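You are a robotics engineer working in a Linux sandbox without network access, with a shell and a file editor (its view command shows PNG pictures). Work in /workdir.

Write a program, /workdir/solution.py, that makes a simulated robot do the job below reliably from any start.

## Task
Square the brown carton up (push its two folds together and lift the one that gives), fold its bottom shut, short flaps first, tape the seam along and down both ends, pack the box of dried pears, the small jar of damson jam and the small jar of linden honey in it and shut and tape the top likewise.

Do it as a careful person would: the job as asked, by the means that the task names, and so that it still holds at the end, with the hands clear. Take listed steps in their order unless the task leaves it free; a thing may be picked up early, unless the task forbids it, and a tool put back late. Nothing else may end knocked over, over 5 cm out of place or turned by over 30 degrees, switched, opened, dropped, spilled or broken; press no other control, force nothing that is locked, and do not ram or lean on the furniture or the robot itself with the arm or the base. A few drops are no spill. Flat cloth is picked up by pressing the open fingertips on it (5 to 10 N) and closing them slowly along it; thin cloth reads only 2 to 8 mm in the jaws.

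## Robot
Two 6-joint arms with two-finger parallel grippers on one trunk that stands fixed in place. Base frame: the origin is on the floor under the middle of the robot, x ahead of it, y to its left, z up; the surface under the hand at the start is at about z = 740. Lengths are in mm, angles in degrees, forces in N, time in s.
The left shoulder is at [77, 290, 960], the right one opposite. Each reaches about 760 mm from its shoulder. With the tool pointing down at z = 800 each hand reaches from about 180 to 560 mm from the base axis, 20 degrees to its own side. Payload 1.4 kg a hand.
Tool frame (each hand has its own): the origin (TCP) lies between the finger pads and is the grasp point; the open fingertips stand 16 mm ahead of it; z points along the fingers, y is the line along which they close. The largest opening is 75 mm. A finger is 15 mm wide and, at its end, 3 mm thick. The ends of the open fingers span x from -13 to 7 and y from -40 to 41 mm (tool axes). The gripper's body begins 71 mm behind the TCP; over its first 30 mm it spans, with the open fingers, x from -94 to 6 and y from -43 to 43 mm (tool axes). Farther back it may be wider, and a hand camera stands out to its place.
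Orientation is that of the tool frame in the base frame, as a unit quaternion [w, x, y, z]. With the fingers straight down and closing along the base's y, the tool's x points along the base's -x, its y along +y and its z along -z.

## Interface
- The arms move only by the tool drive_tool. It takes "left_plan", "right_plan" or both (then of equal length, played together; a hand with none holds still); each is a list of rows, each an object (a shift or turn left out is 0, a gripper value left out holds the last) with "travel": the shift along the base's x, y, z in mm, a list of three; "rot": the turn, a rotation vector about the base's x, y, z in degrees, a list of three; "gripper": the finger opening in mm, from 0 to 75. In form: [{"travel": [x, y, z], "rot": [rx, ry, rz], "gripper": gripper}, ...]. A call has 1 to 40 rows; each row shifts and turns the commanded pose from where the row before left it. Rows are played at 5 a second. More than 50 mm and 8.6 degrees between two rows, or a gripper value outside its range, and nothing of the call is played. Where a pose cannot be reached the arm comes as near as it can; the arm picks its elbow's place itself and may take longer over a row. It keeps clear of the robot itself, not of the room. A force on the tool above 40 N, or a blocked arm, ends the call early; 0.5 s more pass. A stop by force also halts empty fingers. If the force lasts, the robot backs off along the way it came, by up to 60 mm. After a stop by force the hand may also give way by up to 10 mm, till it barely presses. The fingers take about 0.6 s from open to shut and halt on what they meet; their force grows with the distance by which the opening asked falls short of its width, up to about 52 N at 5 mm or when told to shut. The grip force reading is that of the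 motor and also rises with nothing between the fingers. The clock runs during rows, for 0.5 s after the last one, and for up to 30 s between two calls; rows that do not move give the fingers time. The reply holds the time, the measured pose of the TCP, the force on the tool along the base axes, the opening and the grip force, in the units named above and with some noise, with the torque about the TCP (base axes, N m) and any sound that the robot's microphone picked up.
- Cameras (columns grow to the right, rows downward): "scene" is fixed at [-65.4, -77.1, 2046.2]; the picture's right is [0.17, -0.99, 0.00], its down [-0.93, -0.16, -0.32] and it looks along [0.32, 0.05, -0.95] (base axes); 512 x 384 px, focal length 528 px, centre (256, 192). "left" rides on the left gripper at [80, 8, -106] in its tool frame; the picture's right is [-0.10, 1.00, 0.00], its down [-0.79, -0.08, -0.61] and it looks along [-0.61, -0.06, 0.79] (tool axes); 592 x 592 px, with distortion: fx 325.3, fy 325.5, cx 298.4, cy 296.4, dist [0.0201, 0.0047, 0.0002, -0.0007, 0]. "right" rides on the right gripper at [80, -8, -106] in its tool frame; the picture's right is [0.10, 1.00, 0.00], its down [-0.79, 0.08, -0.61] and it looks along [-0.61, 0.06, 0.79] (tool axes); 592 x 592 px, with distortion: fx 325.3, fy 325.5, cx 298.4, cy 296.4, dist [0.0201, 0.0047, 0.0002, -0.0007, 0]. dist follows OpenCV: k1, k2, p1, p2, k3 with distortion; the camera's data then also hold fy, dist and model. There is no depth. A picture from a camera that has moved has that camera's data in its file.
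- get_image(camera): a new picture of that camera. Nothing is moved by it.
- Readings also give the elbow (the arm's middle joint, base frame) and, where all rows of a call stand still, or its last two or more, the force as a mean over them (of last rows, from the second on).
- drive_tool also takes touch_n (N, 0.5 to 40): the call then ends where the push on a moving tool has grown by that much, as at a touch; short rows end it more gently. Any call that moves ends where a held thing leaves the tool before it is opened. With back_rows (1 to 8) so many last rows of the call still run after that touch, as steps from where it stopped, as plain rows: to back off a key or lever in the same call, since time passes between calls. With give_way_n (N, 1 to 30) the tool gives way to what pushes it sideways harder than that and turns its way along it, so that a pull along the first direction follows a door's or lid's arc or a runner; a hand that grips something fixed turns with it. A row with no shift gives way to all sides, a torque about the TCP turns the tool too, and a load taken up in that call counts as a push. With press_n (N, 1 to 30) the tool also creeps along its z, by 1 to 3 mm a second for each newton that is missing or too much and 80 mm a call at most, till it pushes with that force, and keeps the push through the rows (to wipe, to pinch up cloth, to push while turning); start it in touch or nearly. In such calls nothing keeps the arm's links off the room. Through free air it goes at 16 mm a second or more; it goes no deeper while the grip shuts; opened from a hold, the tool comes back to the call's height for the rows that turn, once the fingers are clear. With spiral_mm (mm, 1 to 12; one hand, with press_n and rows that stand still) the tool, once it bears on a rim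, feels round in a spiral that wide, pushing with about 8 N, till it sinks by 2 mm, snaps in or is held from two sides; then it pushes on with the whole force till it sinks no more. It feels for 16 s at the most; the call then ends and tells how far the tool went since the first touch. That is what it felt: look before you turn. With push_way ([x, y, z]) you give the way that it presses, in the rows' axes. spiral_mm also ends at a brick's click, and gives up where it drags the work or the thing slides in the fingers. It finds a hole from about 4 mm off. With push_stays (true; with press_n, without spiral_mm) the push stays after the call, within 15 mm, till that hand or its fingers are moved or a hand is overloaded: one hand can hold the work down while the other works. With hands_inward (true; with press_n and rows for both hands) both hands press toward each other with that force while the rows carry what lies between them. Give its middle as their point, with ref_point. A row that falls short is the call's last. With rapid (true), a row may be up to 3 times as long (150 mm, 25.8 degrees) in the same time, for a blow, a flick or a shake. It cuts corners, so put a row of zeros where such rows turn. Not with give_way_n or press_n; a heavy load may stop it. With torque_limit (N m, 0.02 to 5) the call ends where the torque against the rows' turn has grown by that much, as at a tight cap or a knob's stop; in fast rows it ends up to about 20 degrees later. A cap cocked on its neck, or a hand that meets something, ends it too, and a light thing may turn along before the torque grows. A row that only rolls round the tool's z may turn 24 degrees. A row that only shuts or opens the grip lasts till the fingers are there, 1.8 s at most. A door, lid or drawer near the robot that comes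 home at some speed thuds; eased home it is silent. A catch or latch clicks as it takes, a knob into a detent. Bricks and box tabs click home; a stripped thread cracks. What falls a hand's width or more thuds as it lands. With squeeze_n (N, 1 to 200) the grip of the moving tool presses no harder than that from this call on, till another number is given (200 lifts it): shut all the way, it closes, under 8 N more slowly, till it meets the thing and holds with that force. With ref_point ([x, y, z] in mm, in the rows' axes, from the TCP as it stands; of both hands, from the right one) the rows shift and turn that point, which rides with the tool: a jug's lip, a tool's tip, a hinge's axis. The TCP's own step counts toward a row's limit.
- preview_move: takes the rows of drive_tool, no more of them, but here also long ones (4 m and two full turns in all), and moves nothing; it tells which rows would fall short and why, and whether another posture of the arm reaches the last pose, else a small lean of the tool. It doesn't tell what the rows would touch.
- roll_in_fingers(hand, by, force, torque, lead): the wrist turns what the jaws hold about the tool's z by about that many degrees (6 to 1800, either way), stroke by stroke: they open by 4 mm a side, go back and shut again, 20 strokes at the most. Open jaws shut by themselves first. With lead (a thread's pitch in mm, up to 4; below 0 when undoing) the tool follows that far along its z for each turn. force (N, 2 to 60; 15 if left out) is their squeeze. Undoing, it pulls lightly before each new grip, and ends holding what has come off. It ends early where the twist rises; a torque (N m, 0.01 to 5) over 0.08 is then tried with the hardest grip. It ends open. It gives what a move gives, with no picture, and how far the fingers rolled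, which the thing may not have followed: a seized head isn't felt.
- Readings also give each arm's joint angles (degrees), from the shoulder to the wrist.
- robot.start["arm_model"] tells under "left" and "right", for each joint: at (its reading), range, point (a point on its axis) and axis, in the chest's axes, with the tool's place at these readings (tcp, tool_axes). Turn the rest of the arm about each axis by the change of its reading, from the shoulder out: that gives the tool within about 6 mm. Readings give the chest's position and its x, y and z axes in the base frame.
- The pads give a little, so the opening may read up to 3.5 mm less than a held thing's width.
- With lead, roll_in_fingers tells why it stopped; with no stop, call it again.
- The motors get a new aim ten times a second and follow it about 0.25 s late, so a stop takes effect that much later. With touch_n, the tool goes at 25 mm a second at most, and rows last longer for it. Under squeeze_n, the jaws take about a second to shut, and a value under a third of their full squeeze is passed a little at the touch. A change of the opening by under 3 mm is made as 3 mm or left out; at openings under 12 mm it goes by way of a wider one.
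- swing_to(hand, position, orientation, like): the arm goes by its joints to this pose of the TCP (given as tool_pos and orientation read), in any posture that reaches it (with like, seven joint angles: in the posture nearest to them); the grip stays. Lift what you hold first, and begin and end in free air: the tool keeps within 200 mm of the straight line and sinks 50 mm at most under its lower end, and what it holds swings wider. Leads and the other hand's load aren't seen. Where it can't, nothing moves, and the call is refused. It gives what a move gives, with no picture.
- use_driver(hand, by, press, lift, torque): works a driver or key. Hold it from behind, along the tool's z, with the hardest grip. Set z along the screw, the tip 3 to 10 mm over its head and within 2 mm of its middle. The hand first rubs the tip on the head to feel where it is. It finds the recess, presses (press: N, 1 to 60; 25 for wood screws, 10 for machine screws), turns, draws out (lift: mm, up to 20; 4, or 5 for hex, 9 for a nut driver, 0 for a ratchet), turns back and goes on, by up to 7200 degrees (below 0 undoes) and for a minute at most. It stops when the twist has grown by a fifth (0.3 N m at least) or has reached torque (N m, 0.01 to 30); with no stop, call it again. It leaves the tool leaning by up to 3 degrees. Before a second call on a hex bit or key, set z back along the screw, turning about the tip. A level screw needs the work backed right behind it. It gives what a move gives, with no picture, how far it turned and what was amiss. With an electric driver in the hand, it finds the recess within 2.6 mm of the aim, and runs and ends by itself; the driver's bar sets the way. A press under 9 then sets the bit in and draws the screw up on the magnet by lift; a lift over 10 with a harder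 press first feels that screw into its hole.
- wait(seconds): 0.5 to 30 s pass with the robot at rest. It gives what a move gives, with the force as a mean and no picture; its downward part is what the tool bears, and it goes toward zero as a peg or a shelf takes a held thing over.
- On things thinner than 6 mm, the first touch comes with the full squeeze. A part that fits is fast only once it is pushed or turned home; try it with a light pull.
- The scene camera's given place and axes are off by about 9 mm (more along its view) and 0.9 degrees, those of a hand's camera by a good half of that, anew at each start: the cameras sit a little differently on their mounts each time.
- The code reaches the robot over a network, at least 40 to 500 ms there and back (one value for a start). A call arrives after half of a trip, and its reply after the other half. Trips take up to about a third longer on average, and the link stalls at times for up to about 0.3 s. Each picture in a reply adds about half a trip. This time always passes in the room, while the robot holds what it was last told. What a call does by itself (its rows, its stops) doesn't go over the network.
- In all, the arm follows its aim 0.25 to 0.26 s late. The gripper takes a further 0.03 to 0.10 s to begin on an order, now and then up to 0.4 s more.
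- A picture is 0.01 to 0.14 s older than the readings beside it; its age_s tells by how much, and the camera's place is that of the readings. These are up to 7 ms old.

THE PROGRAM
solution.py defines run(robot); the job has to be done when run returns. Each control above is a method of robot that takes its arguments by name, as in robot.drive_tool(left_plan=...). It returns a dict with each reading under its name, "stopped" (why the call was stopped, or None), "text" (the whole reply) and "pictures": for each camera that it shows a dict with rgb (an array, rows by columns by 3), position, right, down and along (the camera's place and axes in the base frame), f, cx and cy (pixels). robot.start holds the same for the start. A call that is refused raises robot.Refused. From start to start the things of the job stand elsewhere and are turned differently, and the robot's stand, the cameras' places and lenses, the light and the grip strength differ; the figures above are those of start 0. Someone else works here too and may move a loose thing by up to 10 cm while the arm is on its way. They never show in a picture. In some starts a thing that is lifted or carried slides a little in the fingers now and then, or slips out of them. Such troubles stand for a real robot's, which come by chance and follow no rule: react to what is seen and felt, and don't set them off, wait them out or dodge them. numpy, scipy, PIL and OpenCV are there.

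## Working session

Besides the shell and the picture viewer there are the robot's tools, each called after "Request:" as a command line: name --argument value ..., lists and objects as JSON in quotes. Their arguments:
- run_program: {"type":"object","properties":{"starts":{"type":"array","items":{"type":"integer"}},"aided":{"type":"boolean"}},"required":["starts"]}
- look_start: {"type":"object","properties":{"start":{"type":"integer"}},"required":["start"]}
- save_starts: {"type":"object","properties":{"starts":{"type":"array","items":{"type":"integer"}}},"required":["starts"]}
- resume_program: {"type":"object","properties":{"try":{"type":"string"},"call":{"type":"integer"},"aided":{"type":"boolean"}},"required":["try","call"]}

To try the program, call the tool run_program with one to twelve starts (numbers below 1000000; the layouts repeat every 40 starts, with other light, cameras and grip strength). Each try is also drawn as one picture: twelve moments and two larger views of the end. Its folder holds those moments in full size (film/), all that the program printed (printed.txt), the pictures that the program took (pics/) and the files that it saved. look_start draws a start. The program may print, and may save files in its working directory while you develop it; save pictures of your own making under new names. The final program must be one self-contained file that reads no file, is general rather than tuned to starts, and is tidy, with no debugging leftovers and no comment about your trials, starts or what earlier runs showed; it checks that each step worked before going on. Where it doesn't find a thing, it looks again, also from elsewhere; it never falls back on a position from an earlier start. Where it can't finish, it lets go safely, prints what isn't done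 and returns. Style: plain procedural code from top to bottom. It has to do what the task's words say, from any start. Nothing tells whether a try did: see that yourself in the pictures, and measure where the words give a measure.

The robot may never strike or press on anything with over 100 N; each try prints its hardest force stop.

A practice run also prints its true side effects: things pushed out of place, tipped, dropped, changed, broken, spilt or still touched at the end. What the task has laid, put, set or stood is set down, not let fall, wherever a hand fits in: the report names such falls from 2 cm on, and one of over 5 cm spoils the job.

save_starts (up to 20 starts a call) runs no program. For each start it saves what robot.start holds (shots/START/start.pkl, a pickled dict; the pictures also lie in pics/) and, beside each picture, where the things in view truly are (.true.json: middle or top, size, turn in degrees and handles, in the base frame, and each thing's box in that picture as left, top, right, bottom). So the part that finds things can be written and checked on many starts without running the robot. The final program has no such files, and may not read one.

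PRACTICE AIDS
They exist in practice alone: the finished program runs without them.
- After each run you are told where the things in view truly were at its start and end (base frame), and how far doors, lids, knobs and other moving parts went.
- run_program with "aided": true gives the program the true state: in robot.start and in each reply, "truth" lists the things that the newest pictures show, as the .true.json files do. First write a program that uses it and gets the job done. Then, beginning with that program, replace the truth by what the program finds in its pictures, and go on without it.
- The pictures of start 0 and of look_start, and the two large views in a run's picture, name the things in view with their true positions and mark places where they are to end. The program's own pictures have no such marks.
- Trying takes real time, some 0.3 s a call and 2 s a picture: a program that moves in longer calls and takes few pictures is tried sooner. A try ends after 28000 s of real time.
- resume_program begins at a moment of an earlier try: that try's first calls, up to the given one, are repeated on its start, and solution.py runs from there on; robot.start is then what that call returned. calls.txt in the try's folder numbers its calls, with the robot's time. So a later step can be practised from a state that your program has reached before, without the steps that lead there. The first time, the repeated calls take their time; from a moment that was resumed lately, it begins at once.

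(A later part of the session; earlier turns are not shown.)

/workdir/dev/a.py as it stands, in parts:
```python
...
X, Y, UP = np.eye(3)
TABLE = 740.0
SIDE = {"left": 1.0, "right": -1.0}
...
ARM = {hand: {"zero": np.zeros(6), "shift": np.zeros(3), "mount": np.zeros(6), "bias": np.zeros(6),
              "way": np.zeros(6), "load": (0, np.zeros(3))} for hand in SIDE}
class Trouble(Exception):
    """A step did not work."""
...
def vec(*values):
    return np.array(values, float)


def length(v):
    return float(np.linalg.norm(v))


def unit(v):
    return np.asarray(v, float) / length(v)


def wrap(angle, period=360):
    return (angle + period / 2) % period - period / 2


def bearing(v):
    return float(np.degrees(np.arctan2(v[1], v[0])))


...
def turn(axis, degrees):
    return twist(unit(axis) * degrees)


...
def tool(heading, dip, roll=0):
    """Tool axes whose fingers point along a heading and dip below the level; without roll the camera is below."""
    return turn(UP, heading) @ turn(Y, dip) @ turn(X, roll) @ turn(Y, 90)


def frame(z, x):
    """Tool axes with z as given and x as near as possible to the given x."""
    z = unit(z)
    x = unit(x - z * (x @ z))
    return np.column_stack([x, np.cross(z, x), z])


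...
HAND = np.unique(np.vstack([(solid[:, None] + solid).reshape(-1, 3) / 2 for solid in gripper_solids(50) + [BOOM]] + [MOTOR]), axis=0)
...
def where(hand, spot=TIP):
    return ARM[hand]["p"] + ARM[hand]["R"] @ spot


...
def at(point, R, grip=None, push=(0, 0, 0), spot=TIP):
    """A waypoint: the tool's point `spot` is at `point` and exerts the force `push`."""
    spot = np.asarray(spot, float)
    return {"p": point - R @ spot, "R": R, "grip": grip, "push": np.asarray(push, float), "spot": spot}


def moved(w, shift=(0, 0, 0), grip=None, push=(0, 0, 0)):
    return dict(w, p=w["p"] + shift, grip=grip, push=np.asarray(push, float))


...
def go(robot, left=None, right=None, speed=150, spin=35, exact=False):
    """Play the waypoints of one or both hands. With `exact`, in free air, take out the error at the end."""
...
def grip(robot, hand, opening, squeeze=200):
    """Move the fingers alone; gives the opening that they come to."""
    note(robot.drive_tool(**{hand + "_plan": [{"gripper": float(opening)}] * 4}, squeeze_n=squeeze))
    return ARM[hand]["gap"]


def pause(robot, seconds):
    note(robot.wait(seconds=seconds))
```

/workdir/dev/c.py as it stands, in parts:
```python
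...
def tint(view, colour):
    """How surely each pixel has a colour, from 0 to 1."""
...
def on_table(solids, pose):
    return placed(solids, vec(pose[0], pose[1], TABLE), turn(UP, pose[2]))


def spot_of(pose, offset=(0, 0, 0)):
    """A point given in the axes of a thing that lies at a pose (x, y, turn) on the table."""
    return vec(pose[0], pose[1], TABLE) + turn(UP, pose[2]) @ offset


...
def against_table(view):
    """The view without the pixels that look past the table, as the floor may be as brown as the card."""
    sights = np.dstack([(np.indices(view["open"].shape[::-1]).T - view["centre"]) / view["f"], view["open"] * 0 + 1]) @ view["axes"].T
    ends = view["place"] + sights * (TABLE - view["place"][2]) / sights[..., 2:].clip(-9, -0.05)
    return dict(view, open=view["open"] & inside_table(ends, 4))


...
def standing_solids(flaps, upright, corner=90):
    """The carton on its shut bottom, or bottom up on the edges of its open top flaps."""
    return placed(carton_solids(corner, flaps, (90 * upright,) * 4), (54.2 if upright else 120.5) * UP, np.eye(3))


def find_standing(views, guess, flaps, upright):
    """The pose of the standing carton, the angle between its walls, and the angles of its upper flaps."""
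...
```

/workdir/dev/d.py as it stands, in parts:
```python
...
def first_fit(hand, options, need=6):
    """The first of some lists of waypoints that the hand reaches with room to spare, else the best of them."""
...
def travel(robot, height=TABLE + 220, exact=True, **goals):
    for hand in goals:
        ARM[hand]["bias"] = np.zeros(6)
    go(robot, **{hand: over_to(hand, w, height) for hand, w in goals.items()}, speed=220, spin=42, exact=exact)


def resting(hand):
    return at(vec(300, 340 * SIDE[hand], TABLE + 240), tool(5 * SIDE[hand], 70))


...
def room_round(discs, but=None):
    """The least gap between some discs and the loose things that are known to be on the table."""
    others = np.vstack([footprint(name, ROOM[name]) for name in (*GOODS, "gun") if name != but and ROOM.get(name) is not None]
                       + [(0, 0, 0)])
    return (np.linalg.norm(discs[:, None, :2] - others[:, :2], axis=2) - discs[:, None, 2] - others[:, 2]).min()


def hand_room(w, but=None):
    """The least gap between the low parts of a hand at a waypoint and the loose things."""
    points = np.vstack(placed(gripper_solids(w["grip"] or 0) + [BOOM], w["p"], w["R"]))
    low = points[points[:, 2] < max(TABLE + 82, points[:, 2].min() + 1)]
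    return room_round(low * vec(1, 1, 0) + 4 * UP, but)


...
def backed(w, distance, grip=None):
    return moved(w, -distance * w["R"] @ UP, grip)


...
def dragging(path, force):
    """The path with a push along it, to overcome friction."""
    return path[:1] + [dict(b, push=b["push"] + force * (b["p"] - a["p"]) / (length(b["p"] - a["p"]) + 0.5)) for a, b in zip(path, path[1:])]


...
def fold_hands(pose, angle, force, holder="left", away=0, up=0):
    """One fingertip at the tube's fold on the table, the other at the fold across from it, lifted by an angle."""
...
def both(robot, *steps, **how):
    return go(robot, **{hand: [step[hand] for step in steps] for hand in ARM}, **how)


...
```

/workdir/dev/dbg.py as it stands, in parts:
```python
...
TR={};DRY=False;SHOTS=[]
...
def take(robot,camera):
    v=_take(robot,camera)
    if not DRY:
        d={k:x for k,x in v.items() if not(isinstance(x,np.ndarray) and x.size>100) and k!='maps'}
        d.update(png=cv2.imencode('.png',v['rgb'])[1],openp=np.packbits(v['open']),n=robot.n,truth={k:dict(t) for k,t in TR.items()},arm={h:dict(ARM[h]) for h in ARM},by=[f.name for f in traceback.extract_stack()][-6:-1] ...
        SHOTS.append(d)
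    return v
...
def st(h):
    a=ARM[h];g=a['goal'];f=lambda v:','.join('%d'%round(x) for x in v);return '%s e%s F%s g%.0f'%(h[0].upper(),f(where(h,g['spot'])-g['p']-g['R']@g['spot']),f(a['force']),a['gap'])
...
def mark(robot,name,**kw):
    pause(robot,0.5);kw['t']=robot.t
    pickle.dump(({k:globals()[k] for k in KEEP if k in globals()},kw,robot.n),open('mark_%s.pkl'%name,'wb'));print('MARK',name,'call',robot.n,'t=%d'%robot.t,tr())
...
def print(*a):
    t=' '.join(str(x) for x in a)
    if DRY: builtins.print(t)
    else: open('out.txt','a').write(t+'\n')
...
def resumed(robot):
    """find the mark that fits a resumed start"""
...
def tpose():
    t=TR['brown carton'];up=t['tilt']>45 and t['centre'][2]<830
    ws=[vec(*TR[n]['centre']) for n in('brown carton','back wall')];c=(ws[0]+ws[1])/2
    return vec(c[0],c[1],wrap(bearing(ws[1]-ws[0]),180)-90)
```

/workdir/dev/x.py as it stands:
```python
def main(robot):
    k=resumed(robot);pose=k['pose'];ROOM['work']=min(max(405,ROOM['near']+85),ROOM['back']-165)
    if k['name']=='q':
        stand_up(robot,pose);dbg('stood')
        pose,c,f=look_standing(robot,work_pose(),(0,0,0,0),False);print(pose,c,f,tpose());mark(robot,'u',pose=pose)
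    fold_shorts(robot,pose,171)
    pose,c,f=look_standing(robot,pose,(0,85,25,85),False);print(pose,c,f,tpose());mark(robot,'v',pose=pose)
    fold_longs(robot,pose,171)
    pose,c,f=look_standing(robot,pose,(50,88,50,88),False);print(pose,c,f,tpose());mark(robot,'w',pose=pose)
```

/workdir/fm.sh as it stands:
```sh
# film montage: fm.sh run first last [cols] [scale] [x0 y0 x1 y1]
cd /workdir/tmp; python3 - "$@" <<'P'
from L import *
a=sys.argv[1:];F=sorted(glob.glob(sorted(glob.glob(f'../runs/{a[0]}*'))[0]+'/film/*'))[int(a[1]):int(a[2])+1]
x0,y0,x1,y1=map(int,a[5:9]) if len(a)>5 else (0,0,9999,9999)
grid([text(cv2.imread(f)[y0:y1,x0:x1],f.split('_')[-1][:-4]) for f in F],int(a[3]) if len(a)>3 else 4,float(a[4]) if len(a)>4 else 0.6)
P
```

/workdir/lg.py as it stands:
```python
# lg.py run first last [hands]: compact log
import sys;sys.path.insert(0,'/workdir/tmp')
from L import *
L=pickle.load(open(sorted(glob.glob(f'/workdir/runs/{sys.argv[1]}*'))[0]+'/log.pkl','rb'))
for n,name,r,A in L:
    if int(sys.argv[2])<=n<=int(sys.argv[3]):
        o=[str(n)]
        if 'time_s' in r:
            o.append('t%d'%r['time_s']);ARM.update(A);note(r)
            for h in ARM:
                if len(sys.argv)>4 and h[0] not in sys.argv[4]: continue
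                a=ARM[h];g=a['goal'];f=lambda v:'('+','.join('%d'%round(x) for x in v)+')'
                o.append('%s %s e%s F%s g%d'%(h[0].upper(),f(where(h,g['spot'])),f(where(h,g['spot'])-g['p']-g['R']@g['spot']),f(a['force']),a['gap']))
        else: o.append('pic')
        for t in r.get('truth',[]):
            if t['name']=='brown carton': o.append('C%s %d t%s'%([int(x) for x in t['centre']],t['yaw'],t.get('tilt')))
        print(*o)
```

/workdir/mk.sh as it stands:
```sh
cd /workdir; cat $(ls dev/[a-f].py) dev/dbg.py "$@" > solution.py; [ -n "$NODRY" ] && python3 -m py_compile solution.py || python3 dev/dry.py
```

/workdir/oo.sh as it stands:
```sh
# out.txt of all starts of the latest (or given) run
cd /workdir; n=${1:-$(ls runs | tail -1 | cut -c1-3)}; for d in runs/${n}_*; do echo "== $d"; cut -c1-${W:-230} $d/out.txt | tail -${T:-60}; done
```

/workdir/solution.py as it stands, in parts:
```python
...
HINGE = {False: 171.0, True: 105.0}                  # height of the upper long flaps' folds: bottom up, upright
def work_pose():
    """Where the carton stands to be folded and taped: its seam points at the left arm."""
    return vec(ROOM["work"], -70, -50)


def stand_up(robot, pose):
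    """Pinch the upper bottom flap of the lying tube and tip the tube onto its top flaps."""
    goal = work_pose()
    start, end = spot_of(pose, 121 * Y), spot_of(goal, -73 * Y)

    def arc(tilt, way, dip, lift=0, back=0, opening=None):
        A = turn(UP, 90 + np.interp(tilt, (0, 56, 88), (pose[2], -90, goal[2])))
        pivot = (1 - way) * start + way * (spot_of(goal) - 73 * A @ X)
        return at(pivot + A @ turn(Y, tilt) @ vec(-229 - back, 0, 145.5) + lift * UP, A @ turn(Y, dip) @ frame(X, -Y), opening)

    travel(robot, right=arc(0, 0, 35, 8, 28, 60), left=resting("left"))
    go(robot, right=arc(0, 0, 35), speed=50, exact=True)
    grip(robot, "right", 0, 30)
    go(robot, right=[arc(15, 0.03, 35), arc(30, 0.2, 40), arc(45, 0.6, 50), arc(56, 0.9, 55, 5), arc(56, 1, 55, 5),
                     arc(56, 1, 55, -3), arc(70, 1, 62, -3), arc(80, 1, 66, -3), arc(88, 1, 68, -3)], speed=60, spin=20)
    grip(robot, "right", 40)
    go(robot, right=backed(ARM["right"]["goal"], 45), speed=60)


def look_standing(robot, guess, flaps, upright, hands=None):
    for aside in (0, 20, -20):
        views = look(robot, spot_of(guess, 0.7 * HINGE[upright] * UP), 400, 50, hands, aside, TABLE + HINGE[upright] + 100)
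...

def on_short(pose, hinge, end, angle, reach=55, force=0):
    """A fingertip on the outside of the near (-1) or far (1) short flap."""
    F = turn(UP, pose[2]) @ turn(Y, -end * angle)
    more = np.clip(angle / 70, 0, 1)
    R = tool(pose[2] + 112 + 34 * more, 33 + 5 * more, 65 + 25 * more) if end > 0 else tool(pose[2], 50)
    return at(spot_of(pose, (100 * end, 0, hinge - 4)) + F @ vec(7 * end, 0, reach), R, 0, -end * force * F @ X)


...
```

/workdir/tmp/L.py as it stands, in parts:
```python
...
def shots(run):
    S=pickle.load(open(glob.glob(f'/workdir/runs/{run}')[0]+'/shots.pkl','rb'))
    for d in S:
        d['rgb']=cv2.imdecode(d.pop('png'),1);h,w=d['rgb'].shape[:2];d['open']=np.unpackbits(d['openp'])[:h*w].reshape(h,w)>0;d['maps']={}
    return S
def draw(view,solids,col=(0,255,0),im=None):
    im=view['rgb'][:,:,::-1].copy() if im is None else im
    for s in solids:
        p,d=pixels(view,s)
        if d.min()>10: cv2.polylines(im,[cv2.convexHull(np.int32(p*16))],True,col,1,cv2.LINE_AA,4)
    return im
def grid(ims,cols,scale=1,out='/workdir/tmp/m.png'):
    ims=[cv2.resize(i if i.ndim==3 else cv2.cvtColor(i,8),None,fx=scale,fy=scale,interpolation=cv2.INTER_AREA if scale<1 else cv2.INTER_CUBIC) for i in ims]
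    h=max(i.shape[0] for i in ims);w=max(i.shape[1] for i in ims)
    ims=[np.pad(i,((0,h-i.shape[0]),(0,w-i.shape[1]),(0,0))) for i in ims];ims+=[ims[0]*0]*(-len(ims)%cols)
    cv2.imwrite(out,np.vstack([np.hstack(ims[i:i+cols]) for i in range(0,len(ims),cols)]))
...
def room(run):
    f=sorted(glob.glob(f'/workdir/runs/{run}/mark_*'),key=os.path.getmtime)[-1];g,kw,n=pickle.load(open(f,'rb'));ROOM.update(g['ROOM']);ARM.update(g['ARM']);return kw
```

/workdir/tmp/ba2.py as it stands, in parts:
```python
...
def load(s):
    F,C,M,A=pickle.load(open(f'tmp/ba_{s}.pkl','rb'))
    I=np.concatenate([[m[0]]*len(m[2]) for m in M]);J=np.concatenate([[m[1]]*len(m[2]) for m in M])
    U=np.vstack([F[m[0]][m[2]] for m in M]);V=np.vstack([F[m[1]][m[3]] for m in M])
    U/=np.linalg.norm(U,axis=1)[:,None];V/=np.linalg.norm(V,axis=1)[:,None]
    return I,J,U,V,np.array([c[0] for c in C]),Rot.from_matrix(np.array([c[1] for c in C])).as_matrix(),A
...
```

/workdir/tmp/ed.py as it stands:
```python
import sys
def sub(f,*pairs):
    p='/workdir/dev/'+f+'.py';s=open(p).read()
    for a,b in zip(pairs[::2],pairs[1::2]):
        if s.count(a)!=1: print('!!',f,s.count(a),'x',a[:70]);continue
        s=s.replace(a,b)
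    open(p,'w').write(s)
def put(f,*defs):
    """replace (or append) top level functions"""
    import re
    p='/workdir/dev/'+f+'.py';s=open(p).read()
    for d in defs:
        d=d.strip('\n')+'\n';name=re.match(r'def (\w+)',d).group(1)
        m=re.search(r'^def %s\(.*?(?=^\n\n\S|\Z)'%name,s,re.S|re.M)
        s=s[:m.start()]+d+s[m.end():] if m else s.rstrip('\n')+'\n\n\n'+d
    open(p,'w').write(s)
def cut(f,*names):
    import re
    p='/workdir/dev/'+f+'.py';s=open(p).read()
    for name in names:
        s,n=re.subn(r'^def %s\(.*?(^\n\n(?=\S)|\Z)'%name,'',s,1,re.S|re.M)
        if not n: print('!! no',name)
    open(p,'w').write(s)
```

View /workdir/tmp/m.png

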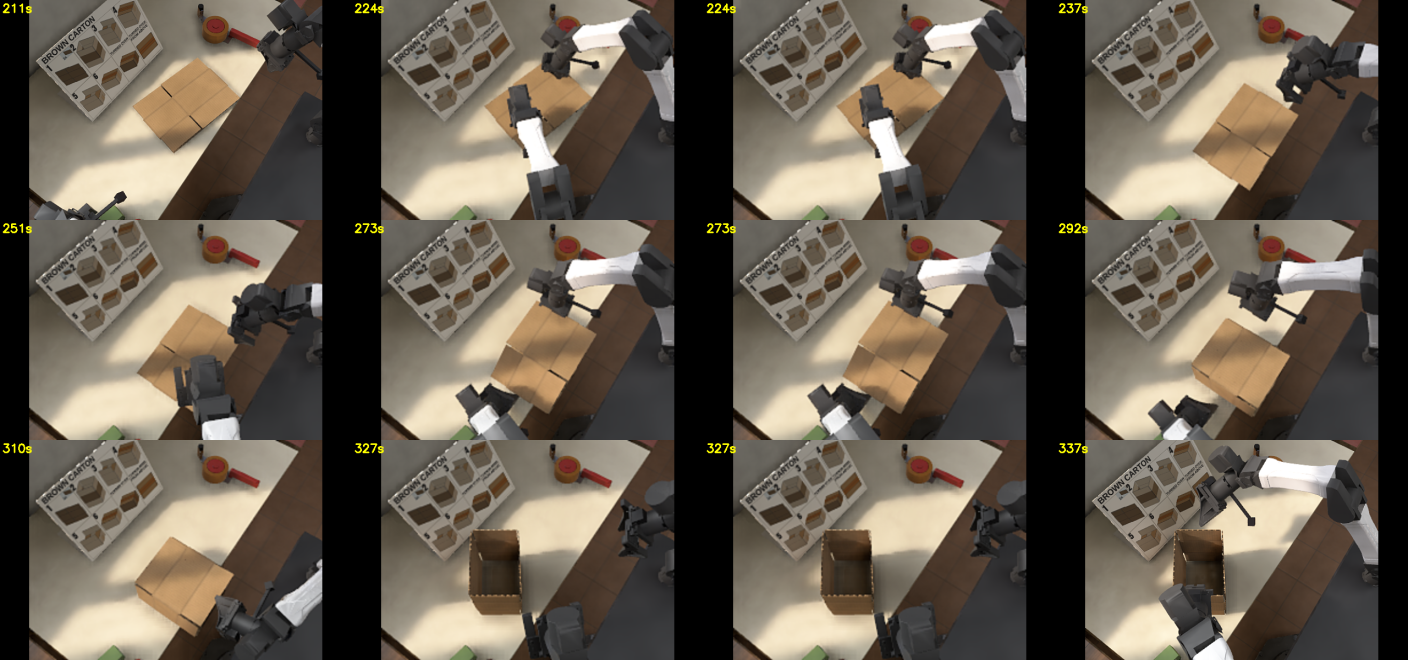

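```bash
cd /workdir && cat > tmp/e.py <<'E'
from ed import *
put('e','''
def stand_up(robot, pose):
    """Pinch the upper bottom flap of the lying tube, lift it onto its far edge and ease it down on its top flaps."""
    goal = work_pose()
    start, end = spot_of(pose, 121 * Y), spot_of(goal, -73 * Y)

    def arc(tilt, way, dip, lift=0, depth=12, opening=None):
        A = turn(UP, 90 + np.interp(way, (0.3, 1), (pose[2], goal[2])))
        tip = (1 - way) * start + way * end + A @ turn(Y, tilt) @ vec(depth - 241, 0, 145.5) + lift * UP
        return at(tip, A @ turn(Y, dip) @ frame(X, -Y), opening)

    travel(robot, right=arc(0, 0, 35, 8, -16, 60), left=resting("left"))
    go(robot, right=arc(0, 0, 35), speed=50, exact=True)
    grip(robot, "right", 0, 30)
    go(robot, right=[arc(15, 0.03, 35), arc(30, 0.15, 40), arc(45, 0.35, 48), arc(56, 0.6, 55, 7), arc(56, 1, 56, 7)], speed=60, spin=20)
    go(robot, right=arc(56, 1, 56, -3), speed=20)
    grip(robot, "right", 13)
    go(robot, right=[arc(tilt, 1, dip, 0, 20) for tilt, dip in ((56, 56), (68, 62), (79, 67), (90, 70))], speed=45)
    grip(robot, "right", 40)
    go(robot, right=backed(ARM["right"]["goal"], 50), speed=60)
''')
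sub('e','def on_short(','''def beside_carton(w, pose, top):
    """How far the hand behind its fingertips stays from the carton and the table."""
    points = HAND[HAND[:, 2] < -55] @ w["R"].T + w["p"]
    s, n, z = ((points - spot_of(pose)) @ turn(UP, pose[2])).T
    return np.minimum(np.max([np.abs(s) - 104, np.abs(n) - 74, z - top], axis=0), z).min()


def between_tips(robot, course, force, tops):
    """Press a fingertip on each end wall and lead the carton through a course of (pose, height of the tips, roll)."""
    def options(hand):
        s = SIDE[hand]
        ways = sorted(itertools.product(range(-60, 61, 12), range(12, 50, 9), range(-90, 91, 30)), key=lambda way: np.hypot(*way[:2]))
        for aside, dip, first in ways:
            path = [at(spot_of(pose, (-105 * s, 0, height)), tool(pose[2] + 90 - 90 * s + aside, dip, first + s * roll), 0,
                       force * s * turn(UP, pose[2]) @ X) for pose, height, roll in course]
            path = [moved(path[0], -25 * unit(path[0]["push"]), 0)] + path + [moved(path[-1]), moved(path[-1], -25 * unit(path[-1]["push"]))]
            if min(beside_carton(path[1], course[0][0], tops[0]), beside_carton(path[-2], course[-1][0], tops[1]), *map(hand_room, path)) > 8:
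                yield path

    paths = {hand: first_fit(hand, options(hand), 9) for hand in ARM}
    travel(robot, TABLE + tops[0] + 25, **{hand: path[0] for hand, path in paths.items()})
    go(robot, **paths, speed=60, spin=25)


def shift_carton(robot, pose, goal, upright, slack=20):
    """Slide the open carton between two fingertips until it stands at a goal; gives its pose."""
    for attempt in range(5):
        error = vec(*(goal - pose)[:2], wrap(goal[2] - pose[2], 180))
        if length(error[:2]) < slack + 3 * attempt and abs(error[2]) < 7 + attempt:
            return pose
        course = [(p, 75 if upright else 120, 0) for p in np.linspace(goal - error, goal, 5)]
        between_tips(robot, course, 5 if upright else 3, [HINGE[upright] + 70] * 2)
        pose = look_standing(robot, goal, (0, 0, 0, 0), upright)[0]
    raise Trouble("the carton could not be slid into place")


def on_short(''')
sub('d','''    low = points[points[:, 2] < max(TABLE + 82, points[:, 2].min() + 1)]
    return room_round(low * vec(1, 1, 0) + 4 * UP, but)''','''    low = points[points[:, 2] < TABLE + 82]
    return room_round(low * vec(1, 1, 0) + 4 * UP, but) if len(low) else np.inf''')
sub('x',"    fold_shorts","    pose=shift_carton(robot,pose,work_pose(),False);print(pose,tpose());mark(robot,'u2',pose=pose)\n    fold_shorts")
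E
cd tmp; python3 e.py; cd ..; ./mk.sh dev/x.py
```

```text
dry left [ 17. -27.  63. -74.  45. -75.] [ 51.  31. 166.  58. 104.   2.] t=64
dry right [-10. -38.  55. -27.  10. -38.] [ 20.  64. 129.  79.  81.  66.] t=64
```

Request:
resume_program --try "052_start4" --call 164 --aided true

```text
start 4: the program ran to its end; ended at 349 s after 8 calls; force stops 0; side effects: none; picture: runs/053_start4/film.png
truly, at the start (base frame, mm): brown carton middle [523.0, -143.0, 742.0], turned -105.0 degrees; box of dried pears middle [673.0, 13.0, 770.0], turned -91.0 degrees; brown carton inside top [480.0, -131.0, 813.0], turned -105.0 degrees; small jar of damson jam middle [579.0, 44.0, 776.0], turned 55.0 degrees; small jar of linden honey middle [430.0, 24.0, 776.0], turned -134.0 degrees; brown carton back bottom flap middle [404.0, -256.0, 751.0], turned to 0.0 degrees (shut 90.0, open 0.0); brown carton front bottom flap middle [440.0, -121.0, 742.0], turned to 0.0 degrees (shut 90.0, open 0.0); brown carton left bottom flap middle [451.0, -93.0, 748.0], turned to 0.0 degrees (shut 90.0, open 0.0); brown carton right bottom flap middle [400.0, -286.0, 744.0], turned to -0.0 degrees (shut 90.0, open 0.0); brown carton back wall middle [487.0, -278.0, 751.0], turned to 178.0 degrees (shut 90.0, open 0.0); brown carton left wall middle [531.0, -114.0, 748.0], turned to 2.0 degrees (shut 90.0, open 0.0); folded green t-shirt middle [527.0, 640.0, 771.0], turned -89.0 degrees; brown carton back top flap middle [571.0, -300.0, 751.0], turned to 0.0 degrees (shut 90.0, open 0.0); brown carton left top flap middle [611.0, -135.0, 748.0], turned to 0.0 degrees (shut 90.0, open 0.0); brown carton front top flap middle [607.0, -165.0, 742.0], turned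 to 0.0 degrees (shut 90.0, open 0.0); folded blue t-shirt middle [530.0, 645.0, 750.0], turned -91.0 degrees
truly, at the end (base frame, mm): brown carton middle [428.0, -72.0, 861.0], turned -31.0 degrees; box of dried pears middle [469.0, 293.0, 770.0], turned -101.0 degrees; brown carton inside top [466.0, -11.0, 906.0], turned -31.0 degrees; small jar of damson jam middle [377.0, 249.0, 776.0], turned 72.0 degrees; small jar of linden honey middle [377.0, 328.0, 776.0], turned -93.0 degrees; brown carton left bottom flap middle [399.0, 25.0, 944.0], turned to -0.0 degrees (shut 90.0, open 0.0); brown carton left wall middle [399.0, 25.0, 861.0], turned to 68.1 degrees (shut 90.0, open 0.0); brown carton front bottom flap middle [428.0, -72.0, 948.0], turned to 0.3 degrees (shut 90.0, open 0.0); brown carton back bottom flap middle [542.0, 14.0, 948.0], turned to 1.3 degrees (shut 90.0, open 0.0); brown carton left top flap middle [400.0, 25.0, 779.0], turned to 1.3 degrees (shut 90.0, open 0.0); brown carton back wall middle [543.0, 15.0, 861.0], turned to 111.9 degrees (shut 90.0, open 0.0); brown carton front top flap middle [429.0, -71.0, 775.0], turned to 1.0 degrees (shut 90.0, open 0.0); brown carton right bottom flap middle [572.0, -82.0, 944.0], turned to -0.0 degrees (shut 90.0, open 0.0); brown carton back top flap middle [542.0, 14.0, 775.0], turned to 1.1 degrees (shut 90.0, open 0.0); brown carton right wall middle [572.0, -82.0, 861.0], turned to 68.1 degrees (shut 90.0, open 0.0); brown carton right top flap middle [572.0, -82.0, 779.0], turned to -0.0 degrees (shut 90.0, open 0.0)
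truly, parts that move: brown carton back bottom flap turns from 90 (shut) to 0 (open) degrees: 0 at the start, -5.5 to 10.4 on the way, 1.3 at the end; brown carton front bottom flap turns from 90 (shut) to 0 (open) degrees: 0 at the start, 0 to 0.3 on the way, 0.3 at the end; brown carton left bottom flap turns from 90 (shut) to 0 (open) degrees: 0 at the start, 0 to 0 on the way, -0 at the end; brown carton right bottom flap turns from 90 (shut) to 0 (open) degrees: -0 at the start, -0 to -0 on the way, -0 at the end; brown carton back wall turns from 90 (shut) to 0 (open) degrees: 178 at the start, 90.3 to 178 on the way, 111.9 at the end; brown carton left wall turns from 90 (shut) to 0 (open) degrees: 2 at the start, 2 to 89.7 on the way, 68.1 at the end; brown carton back top flap turns from 90 (shut) to 0 (open) degrees: 0 at the start, 0 to 1.2 on the way, 1.1 at the end; brown carton left top flap turns from 90 (shut) to 0 (open) degrees: 0 at the start, 0 to 1.4 on the way, 1.3 at the end
```

```bash
cd /workdir && ./oo.sh
```

```text
== runs/053_start4
resumed 052_start4/mark_u.pkl
run line 1287 main line 1316 shift_carton line 1161 between_tips line 1149 first_fit line 707 Trouble('the right hand finds no way to its work')
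END call 172 t=348 cpu=2
```

```bash
cd /workdir && python3 lg.py 053 164 172; cat > tmp/t.py <<'E'
from L import *
L=pickle.load(open(f'/workdir/runs/053_start4/log.pkl','rb'))
for n,name,r,A in L[:5]:
    for h in ARM: print(n,h,r[h+'_joint angles'],A[h]['goal']['R'][:,2].round(2))
E
cd tmp; python3 t.py; cd ..; ./fm.sh 053 0 11 4 0.8 100 0 460 330
```

```text
165 t334 L (436,116,858) e(-4,-1,-2) F(-1,-1,1) g0 R (600,-89,861) e(0,-1,1) F(-4,0,1) g0 C[459, -28, 861] -53 t90
166 t336 L (440,116,862) e(0,-1,2) F(-1,0,3) g0 R (600,-89,861) e(0,-1,1) F(-3,0,1) g0 C[459, -28, 861] -53 t90
167 t337 L (441,116,862) e(0,-1,2) F(-2,0,2) g0 R (600,-89,861) e(0,-1,1) F(-4,0,2) g0 C[459, -28, 861] -53 t90
168 t342 L (341,30,859) e(0,1,-1) F(1,-2,-3) g0 R (511,-169,863) e(2,1,3) F(-3,3,1) g0 C[428, -72, 861] -31 t90
169 t347 L (425,-33,862) e(0,-3,2) F(-2,1,-3) g75 R (429,-113,865) e(4,-3,5) F(1,-1,2) g74 C[428, -72, 861] -31 t90
170 t348 L (426,-31,861) e(1,-1,2) F(-1,1,-2) g75 R (429,-114,865) e(4,-4,5) F(1,-1,2) g74 C[428, -72, 861] -31 t90
171 pic C[428, -72, 861] -31 t90
172 pic C[428, -72, 861] -31 t90
165 left [17.5, 16.1, 0.0, 157.5, -61.6, 56.6, -74.8] [ 0.6 -0.7 -0.4]
165 right [1.0, 62.5, 0.0, 77.0, -19.6, 21.5, 63.2] [ 0.4  0.9 -0.2]
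166 left [17.3, 16.7, 0.0, 157.4, -63.7, 56.4, -74.8] [ 0.6 -0.7 -0.4]
166 right [1.0, 62.5, 0.0, 77.0, -19.7, 21.5, 63.2] [ 0.4  0.9 -0.2]
167 left [17.2, 16.8, 0.0, 157.3, -63.6, 56.4, -74.8] [ 0.6 -0.7 -0.4]
167 right [1.0, 62.5, 0.0, 77.0, -19.7, 21.5, 63.2] [ 0.4  0.9 -0.2]
168 left [51.1, 14.3, 0.0, 165.5, -72.4, 89.9, -59.7] [ 0.6 -0.7 -0.4]
168 right [-9.1, 48.5, 0.0, 100.7, -10.5, 11.8, 42.2] [ 0.3  0.9 -0.2]
169 left [44.0, -23.7, 0.0, 112.6, 47.2, 90.0, 0.9] [ 0.5 -0.4 -0.8]
169 right [18.9, -37.8, 0.0, 119.5, 60.4, 80.2, -8.1] [ 0.6  0.3 -0.8]
```

View /workdir/tmp/m.png

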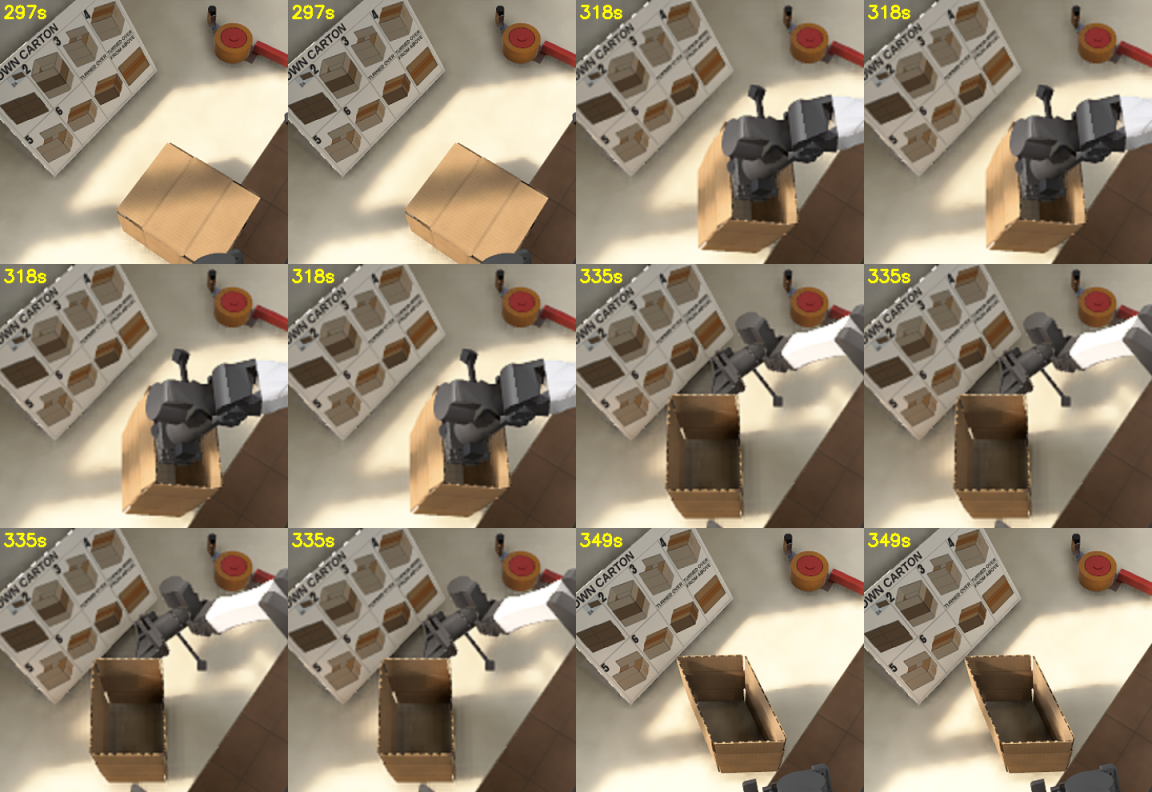

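```bash
cd /workdir; cat > tmp/e.py <<'E'
from ed import *
put('e','''
def shift_carton(robot, pose, goal, upright, slack=20):
    """Slide the open carton by its left long flap until it stands at a goal; gives its pose."""
    top = HINGE[upright] + 70
    for attempt in range(5):
        error = vec(*(goal - pose)[:2], wrap(goal[2] - pose[2], 180))
        if length(error[:2]) < slack + 3 * attempt and abs(error[2]) < 7 + attempt:
            return goal - error
        path = first_fit("left", ([at(spot_of(p, (-25, 72, top - 22)), tool(p[2], dip)) for p in np.linspace(goal - error, goal, 5)]
                                  for dip in (42, 48, 34, 26)))
        travel(robot, TABLE + top + 35, left=moved(path[0], 40 * UP, 50), right=resting("right"))
        go(robot, left=path[0], speed=60, exact=True)
        grip(robot, "left", 0)
        go(robot, left=dragging(path, upright) + path[-1:], speed=60, spin=20)
        grip(robot, "left", 40)
        go(robot, left=moved(path[-1], 45 * UP), speed=80)
        pose = look_standing(robot, goal, (0, 0, 0, 0), upright)[0]
    raise Trouble("the carton could not be slid into place")
''')
sub('x',"shift_carton(robot,pose,work_pose(),False)","shift_carton(robot,pose,work_pose(),False,8)")
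E
cd tmp; python3 e.py; cd ..; M=q ./mk.sh dev/x.py
```

```text
dry left [-12. -25.  63. -53.  45. -56.] [ 48.  31. 154.  66. 104.   2.] t=78
dry right [ -5. -38.  55.  13.  30. -99.] [ 77.  51. 131.  79. 139.  16.] t=78
```

Request:
resume_program --try "051_start4" --call 152 --aided true

```text
start 4: the program ran to its end; ended at 383 s after 44 calls; force stops 0; side effects: none; picture: runs/054_start4/film.png
truly, at the start (base frame, mm): brown carton middle [523.0, -143.0, 742.0], turned -105.0 degrees; box of dried pears middle [673.0, 13.0, 770.0], turned -91.0 degrees; brown carton inside top [480.0, -131.0, 813.0], turned -105.0 degrees; small jar of damson jam middle [579.0, 44.0, 776.0], turned 55.0 degrees; small jar of linden honey middle [430.0, 24.0, 776.0], turned -134.0 degrees; brown carton back bottom flap middle [404.0, -256.0, 751.0], turned to 0.0 degrees (shut 90.0, open 0.0); brown carton front bottom flap middle [440.0, -121.0, 742.0], turned to 0.0 degrees (shut 90.0, open 0.0); brown carton left bottom flap middle [451.0, -93.0, 748.0], turned to 0.0 degrees (shut 90.0, open 0.0); brown carton right bottom flap middle [400.0, -286.0, 744.0], turned to -0.0 degrees (shut 90.0, open 0.0); brown carton back wall middle [487.0, -278.0, 751.0], turned to 178.0 degrees (shut 90.0, open 0.0); brown carton left wall middle [531.0, -114.0, 748.0], turned to 2.0 degrees (shut 90.0, open 0.0); folded green t-shirt middle [527.0, 640.0, 771.0], turned -89.0 degrees; brown carton back top flap middle [571.0, -300.0, 751.0], turned to 0.0 degrees (shut 90.0, open 0.0); brown carton left top flap middle [611.0, -135.0, 748.0], turned to 0.0 degrees (shut 90.0, open 0.0); brown carton front top flap middle [607.0, -165.0, 742.0],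 turned to 0.0 degrees (shut 90.0, open 0.0); folded blue t-shirt middle [530.0, 645.0, 750.0], turned -91.0 degrees
truly, at the end (base frame, mm): brown carton middle [374.0, -116.0, 861.0], turned -50.0 degrees; box of dried pears middle [469.0, 293.0, 770.0], turned -101.0 degrees; brown carton inside top [429.0, -70.0, 906.0], turned -50.0 degrees; brown carton right bottom flap middle [500.0, -156.0, 944.0], turned to -0.0 degrees (shut 90.0, open 0.0); brown carton left bottom flap middle [370.0, 0.0, 944.0], turned to 0.0 degrees (shut 90.0, open 0.0); brown carton right wall middle [500.0, -156.0, 861.0], turned to 81.9 degrees (shut 90.0, open 0.0); brown carton left wall middle [369.0, 0.0, 861.0], turned to 81.9 degrees (shut 90.0, open 0.0); brown carton back bottom flap middle [495.0, -40.0, 948.0], turned to 0.9 degrees (shut 90.0, open 0.0); brown carton front bottom flap middle [374.0, -116.0, 948.0], turned to 0.3 degrees (shut 90.0, open 0.0); brown carton back wall middle [496.0, -40.0, 861.0], turned to 98.1 degrees (shut 90.0, open 0.0); brown carton right top flap middle [500.0, -156.0, 779.0], turned to -0.0 degrees (shut 90.0, open 0.0); brown carton left top flap middle [370.0, -1.0, 779.0], turned to 1.3 degrees (shut 90.0, open 0.0); brown carton back top flap middle [495.0, -40.0, 775.0], turned to 0.6 degrees (shut 90.0, open 0.0); brown carton front top flap middle [375.0, -116.0, 775.0], turned to 1.3 degrees (shut 90.0, open 0.0); carton leaflet middle [832.0, -159.0, 873.0], turned -93.0 degrees; red tape gun middle [554.0, -564.0, 769.0], turned 3.0 degrees
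truly, parts that move: brown carton back bottom flap turns from 90 (shut) to 0 (open) degrees: 0 at the start, -4.7 to 1.2 on the way, 0.9 at the end; brown carton front bottom flap turns from 90 (shut) to 0 (open) degrees: 0 at the start, 0 to 0.3 on the way, 0.3 at the end; brown carton left bottom flap turns from 90 (shut) to 0 (open) degrees: 0 at the start, 0 to 0 on the way, 0 at the end; brown carton right bottom flap turns from 90 (shut) to 0 (open) degrees: -0 at the start, -0 to -0 on the way, -0 at the end; brown carton back wall turns from 90 (shut) to 0 (open) degrees: 178 at the start, 90.3 to 178 on the way, 98.1 at the end; brown carton left wall turns from 90 (shut) to 0 (open) degrees: 2 at the start, 2 to 89.7 on the way, 81.9 at the end; brown carton back top flap turns from 90 (shut) to 0 (open) degrees: 0 at the start, 0 to 0.6 on the way, 0.6 at the end; brown carton left top flap turns from 90 (shut) to 0 (open) degrees: 0 at the start, 0 to 1.4 on the way, 1.3 at the end
```

```bash
cd /workdir && ./oo.sh
```

```text
== runs/054_start4
resumed 051_start4/mark_q.pkl
163 stood L e0,-1,3 F-2,-2,-1 g75 R e4,-3,1 F0,0,-2 g40 C[357, -99, 861] y-50 t90 ft1 lt1 Kw99 lw80 rw80
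[414.2 -47.9 -40.1] 86.88 [5.2 0.  1.2 3.6] [418.5 -62.  -59. ]
MARK u call 168 t=337 C[357, -99, 861] y-50 t90 ft1 lt1 Kw99 lw80 rw80
[429.1 -65.9 -42. ] [435.  -78.  -58.1]
MARK u2 call 192 t=375 C[374, -116, 861] y-50 t90 ft1 lt1 Kw98 lw81 rw81
run line 1294 main line 1324 fold_shorts line 1201 both line 1046 go line 279 Trouble('the right hand cannot reach [ 467. -110.  933.]')
END call 196 t=383 cpu=2
```

```bash
cd /workdir && cat > dev/x1.py <<'E'
def main(robot):
    k=resumed(robot);pose=k['pose']
    def ang(l):
        take(robot,'scene');print(robot.n,'t%d'%robot.t,l,TR['left wall']['now'],st('left'),st('right'))
    ang('start');pause(robot,30);ang('30s')
    def test(holder,steps):
        travel(robot,TABLE+200,**fold_hands(pose,72,0,holder,18,12))
        both(robot,fold_hands(pose,72,0,holder,12),fold_hands(pose,72,0,holder),speed=30)
        for a,t in steps:
            both(robot,*[fold_hands(pose,x,1,holder) for x in np.linspace(80,a,4)],speed=45);pause(robot,t);ang('%s held %d'%(holder,a))
            both(robot,*[fold_hands(pose,x,0,holder) for x in np.linspace(a,72,4)],speed=45);ang('  free');pause(robot,4);ang('  4s')
        both(robot,fold_hands(pose,72,0,holder,35,10))
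    test('right',[(98,1),(108,1)])
    test('left',[(98,1),(110,1),(125,1),(140,10),(150,10)])
E
M=q ./mk.sh dev/x1.py
```

```text
dry left [  8. -25.  63.  -5.  33.  -0.] [ 43.  52. 124.  74. 105.  43.] t=69
dry right [ -4. -33.  66.  29.  28.  -8.] [ 41.  57. 129.  75. 101.  38.] t=69
```

Request:
resume_program --try "051_start4" --call 152 --aided true

```text
start 4: the program ran to its end; ended at 473 s after 61 calls; force stops 0; side effects: none; picture: runs/055_start4/film.png
truly, at the start (base frame, mm): brown carton middle [523.0, -143.0, 742.0], turned -105.0 degrees; box of dried pears middle [673.0, 13.0, 770.0], turned -91.0 degrees; brown carton inside top [480.0, -131.0, 813.0], turned -105.0 degrees; small jar of damson jam middle [579.0, 44.0, 776.0], turned 55.0 degrees; small jar of linden honey middle [430.0, 24.0, 776.0], turned -134.0 degrees; brown carton back bottom flap middle [404.0, -256.0, 751.0], turned to 0.0 degrees (shut 90.0, open 0.0); brown carton front bottom flap middle [440.0, -121.0, 742.0], turned to 0.0 degrees (shut 90.0, open 0.0); brown carton left bottom flap middle [451.0, -93.0, 748.0], turned to 0.0 degrees (shut 90.0, open 0.0); brown carton right bottom flap middle [400.0, -286.0, 744.0], turned to -0.0 degrees (shut 90.0, open 0.0); brown carton back wall middle [487.0, -278.0, 751.0], turned to 178.0 degrees (shut 90.0, open 0.0); brown carton left wall middle [531.0, -114.0, 748.0], turned to 2.0 degrees (shut 90.0, open 0.0); folded green t-shirt middle [527.0, 640.0, 771.0], turned -89.0 degrees; brown carton back top flap middle [571.0, -300.0, 751.0], turned to 0.0 degrees (shut 90.0, open 0.0); brown carton left top flap middle [611.0, -135.0, 748.0], turned to 0.0 degrees (shut 90.0, open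 0.0); brown carton front top flap middle [607.0, -165.0, 742.0], turned to 0.0 degrees (shut 90.0, open 0.0); folded blue t-shirt middle [530.0, 645.0, 750.0], turned -91.0 degrees
truly, at the end (base frame, mm): brown carton middle [397.0, -46.0, 742.0], turned -92.0 degrees; box of dried pears middle [469.0, 293.0, 770.0], turned -101.0 degrees; brown carton left wall middle [400.0, 38.0, 812.0], turned to 75.3 degrees (shut 90.0, open 0.0); brown carton right wall middle [393.0, -165.0, 811.0], turned to 75.3 degrees (shut 90.0, open 0.0); brown carton left bottom flap middle [318.0, 41.0, 812.0], turned to 0.0 degrees (shut 90.0, open 0.0); brown carton left top flap middle [483.0, 34.0, 812.0], turned to 1.4 degrees (shut 90.0, open 0.0); brown carton right top flap middle [476.0, -168.0, 811.0], turned to -0.0 degrees (shut 90.0, open 0.0); brown carton back wall middle [396.0, -81.0, 881.0], turned to 104.7 degrees (shut 90.0, open 0.0); brown carton right bottom flap middle [311.0, -162.0, 811.0], turned to -0.0 degrees (shut 90.0, open 0.0); brown carton back top flap middle [482.0, -84.0, 881.0], turned to -0.1 degrees (shut 90.0, open 0.0); brown carton back bottom flap middle [310.0, -78.0, 881.0], turned to 0.0 degrees (shut 90.0, open 0.0); brown carton front bottom flap middle [311.0, -43.0, 742.0], turned to 0.3 degrees (shut 90.0, open 0.0); brown carton front top flap middle [484.0, -49.0, 742.0], turned to 0.1 degrees (shut 90.0, open 0.0); red tape gun middle [554.0, -564.0, 769.0], turned 3.0 degrees; carton leaflet middle [832.0, -159.0, 873.0], turned -93.0 degrees
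truly, parts that move: brown carton back bottom flap turns from 90 (shut) to 0 (open) degrees: 0 at the start, 0 to 0 on the way, 0 at the end; brown carton front bottom flap turns from 90 (shut) to 0 (open) degrees: 0 at the start, 0 to 0.3 on the way, 0.3 at the end; brown carton left bottom flap turns from 90 (shut) to 0 (open) degrees: 0 at the start, 0 to 0 on the way, 0 at the end; brown carton right bottom flap turns from 90 (shut) to 0 (open) degrees: -0 at the start, -0 to -0 on the way, -0 at the end; brown carton back wall turns from 90 (shut) to 0 (open) degrees: 178 at the start, 45 to 178 on the way, 104.7 at the end; brown carton left wall turns from 90 (shut) to 0 (open) degrees: 2 at the start, 2 to 135 on the way, 75.3 at the end; brown carton back top flap turns from 90 (shut) to 0 (open) degrees: 0 at the start, -0.1 to 0 on the way, -0.1 at the end; brown carton left top flap turns from 90 (shut) to 0 (open) degrees: 0 at the start, 0 to 2.7 on the way, 1.4 at the end
```

```bash
cd /workdir && ./oo.sh
```

```text
== runs/055_start4
resumed 051_start4/mark_q.pkl
153 t0 start 89.7 L e3,0,4 F2,0,2 g75 R e0,0,3 F1,0,1 g75
155 t330 30s 89.7 L e1,1,1 F0,-1,0 g75 R e-3,2,0 F0,0,0 g75
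162 t343 right held 98 79.8 L e0,-6,2 F-4,4,-2 g0 R e0,2,1 F-4,2,2 g0
164 t346   free 79.8 L e-2,0,0 F4,-4,0 g0 R e2,-2,-1 F2,-1,-2 g0
166 t351   4s 79.8 L e-1,0,0 F3,-3,0 g0 R e1,-2,-1 F2,-2,-1 g0
169 t357 right held 108 69.9 L e0,-5,2 F-3,6,0 g0 R e0,1,1 F-3,2,2 g0
171 t360   free 71.3 L e-2,-1,1 F3,-2,-1 g0 R e3,-1,-1 F3,-2,-2 g0
173 t365   4s 71.3 L e-2,0,1 F2,-2,0 g0 R e1,-1,-1 F4,-2,-2 g0
180 t379 left held 98 97.3 L e-2,-1,-1 F0,0,2 g0 R e1,0,1 F-4,-4,0 g0
182 t382   free 75.4 L e-2,0,1 F0,0,-2 g0 R e-1,0,-1 F4,1,0 g0
184 t387   4s 75.4 L e-2,0,0 F0,0,-2 g0 R e0,-1,-1 F3,2,0 g0
187 t392 left held 110 110.0 L e-2,0,-1 F0,0,2 g0 R e1,2,2 F-4,-4,0 g0
189 t396   free 72.8 L e-1,-1,0 F0,0,-2 g0 R e0,1,0 F4,2,1 g0
191 t401   4s 72.8 L e-1,0,0 F0,1,-2 g0 R e0,0,-1 F3,2,0 g0
194 t408 left held 125 123.4 L e0,1,-1 F0,1,1 g0 R e2,-1,5 F-4,-4,0 g0
196 t412   free 71.7 L e-1,0,1 F0,0,-1 g0 R e0,0,0 F4,3,1 g0
198 t417   4s 71.7 L e-1,0,1 F1,1,-2 g0 R e0,1,-1 F4,2,-1 g0
201 t433 left held 140 135.0 L e-1,2,-1 F1,1,-1 g0 R e3,-16,17 F-4,-6,7 g0
203 t439   free 74.6 L e-1,1,0 F-1,0,-1 g0 R e-2,1,1 F4,2,1 g0
205 t444   4s 74.5 L e0,1,0 F0,0,-2 g0 R e-2,0,1 F3,2,1 g0
208 t460 left held 150 135.0 L e0,3,-1 F0,1,0 g0 R e2,-31,35 F-4,-9,14 g0
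210 t466   free 75.4 L e2,1,0 F-1,1,-1 g0 R e-3,0,3 F3,2,1 g0
212 t471   4s 75.4 L e1,1,0 F1,2,-1 g0 R e-3,0,2 F3,2,2 g0
END call 213 t=473 cpu=1
```

```bash
cd /workdir; cat >> tmp/L.py <<'E'
def true_standing(T):
    a,b=vec(*T['brown carton']['centre']),vec(*T['back wall']['centre']);c=(a+b)/2;up=c[2]<830;k='top' if up else 'bottom'
    yaw=wrap(T['brown carton']['yaw']+70,180)-70;W=turn(UP,yaw)
    fl=[0]*4
    for n in('front','right','back','left'):
        t=T.get(f'{n} {k} flap')
        if t:
            s,m,_=W.T@(vec(*t['centre'])-c);i=(2 if m>0 else 0) if n in('front','back') else (1 if s>0 else 3);fl[i]=t['now']
    return vec(c[0],c[1],yaw),(bearing(b-a)-yaw)%180,vec(*fl),up
E
cat > tmp/t.py <<'E'
from L import *
room('054*');S=shots('054*');ims=[]
for V in (S[:2],):
    p,c,f,up=true_standing(V[1]['truth']);r=find_standing(V,work_pose(),(0,0,0,0),False);print(p,c,f,r)
    for v in V:
        im=draw(v,on_table(standing_solids(f,up,c),p));ims.append(draw(v,on_table(standing_solids(r[2],up,r[1]),r[0]),(0,0,255),im))
    ims+=[np.uint8(np.where(against_table(v)['open'],tint(v,'card')*255,100)) for v in V]
grid(ims,2,0.85)
E
cd tmp; python3 t.py
```

```text
[418.5 -62.  -50. ] 81.03221023846726 [ 0.3 -0.   0.8  0. ] (array([414.2, -47.9, -40.1]), np.float64(86.88), array([5.2, 0. , 1.2, 3.6]))
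```

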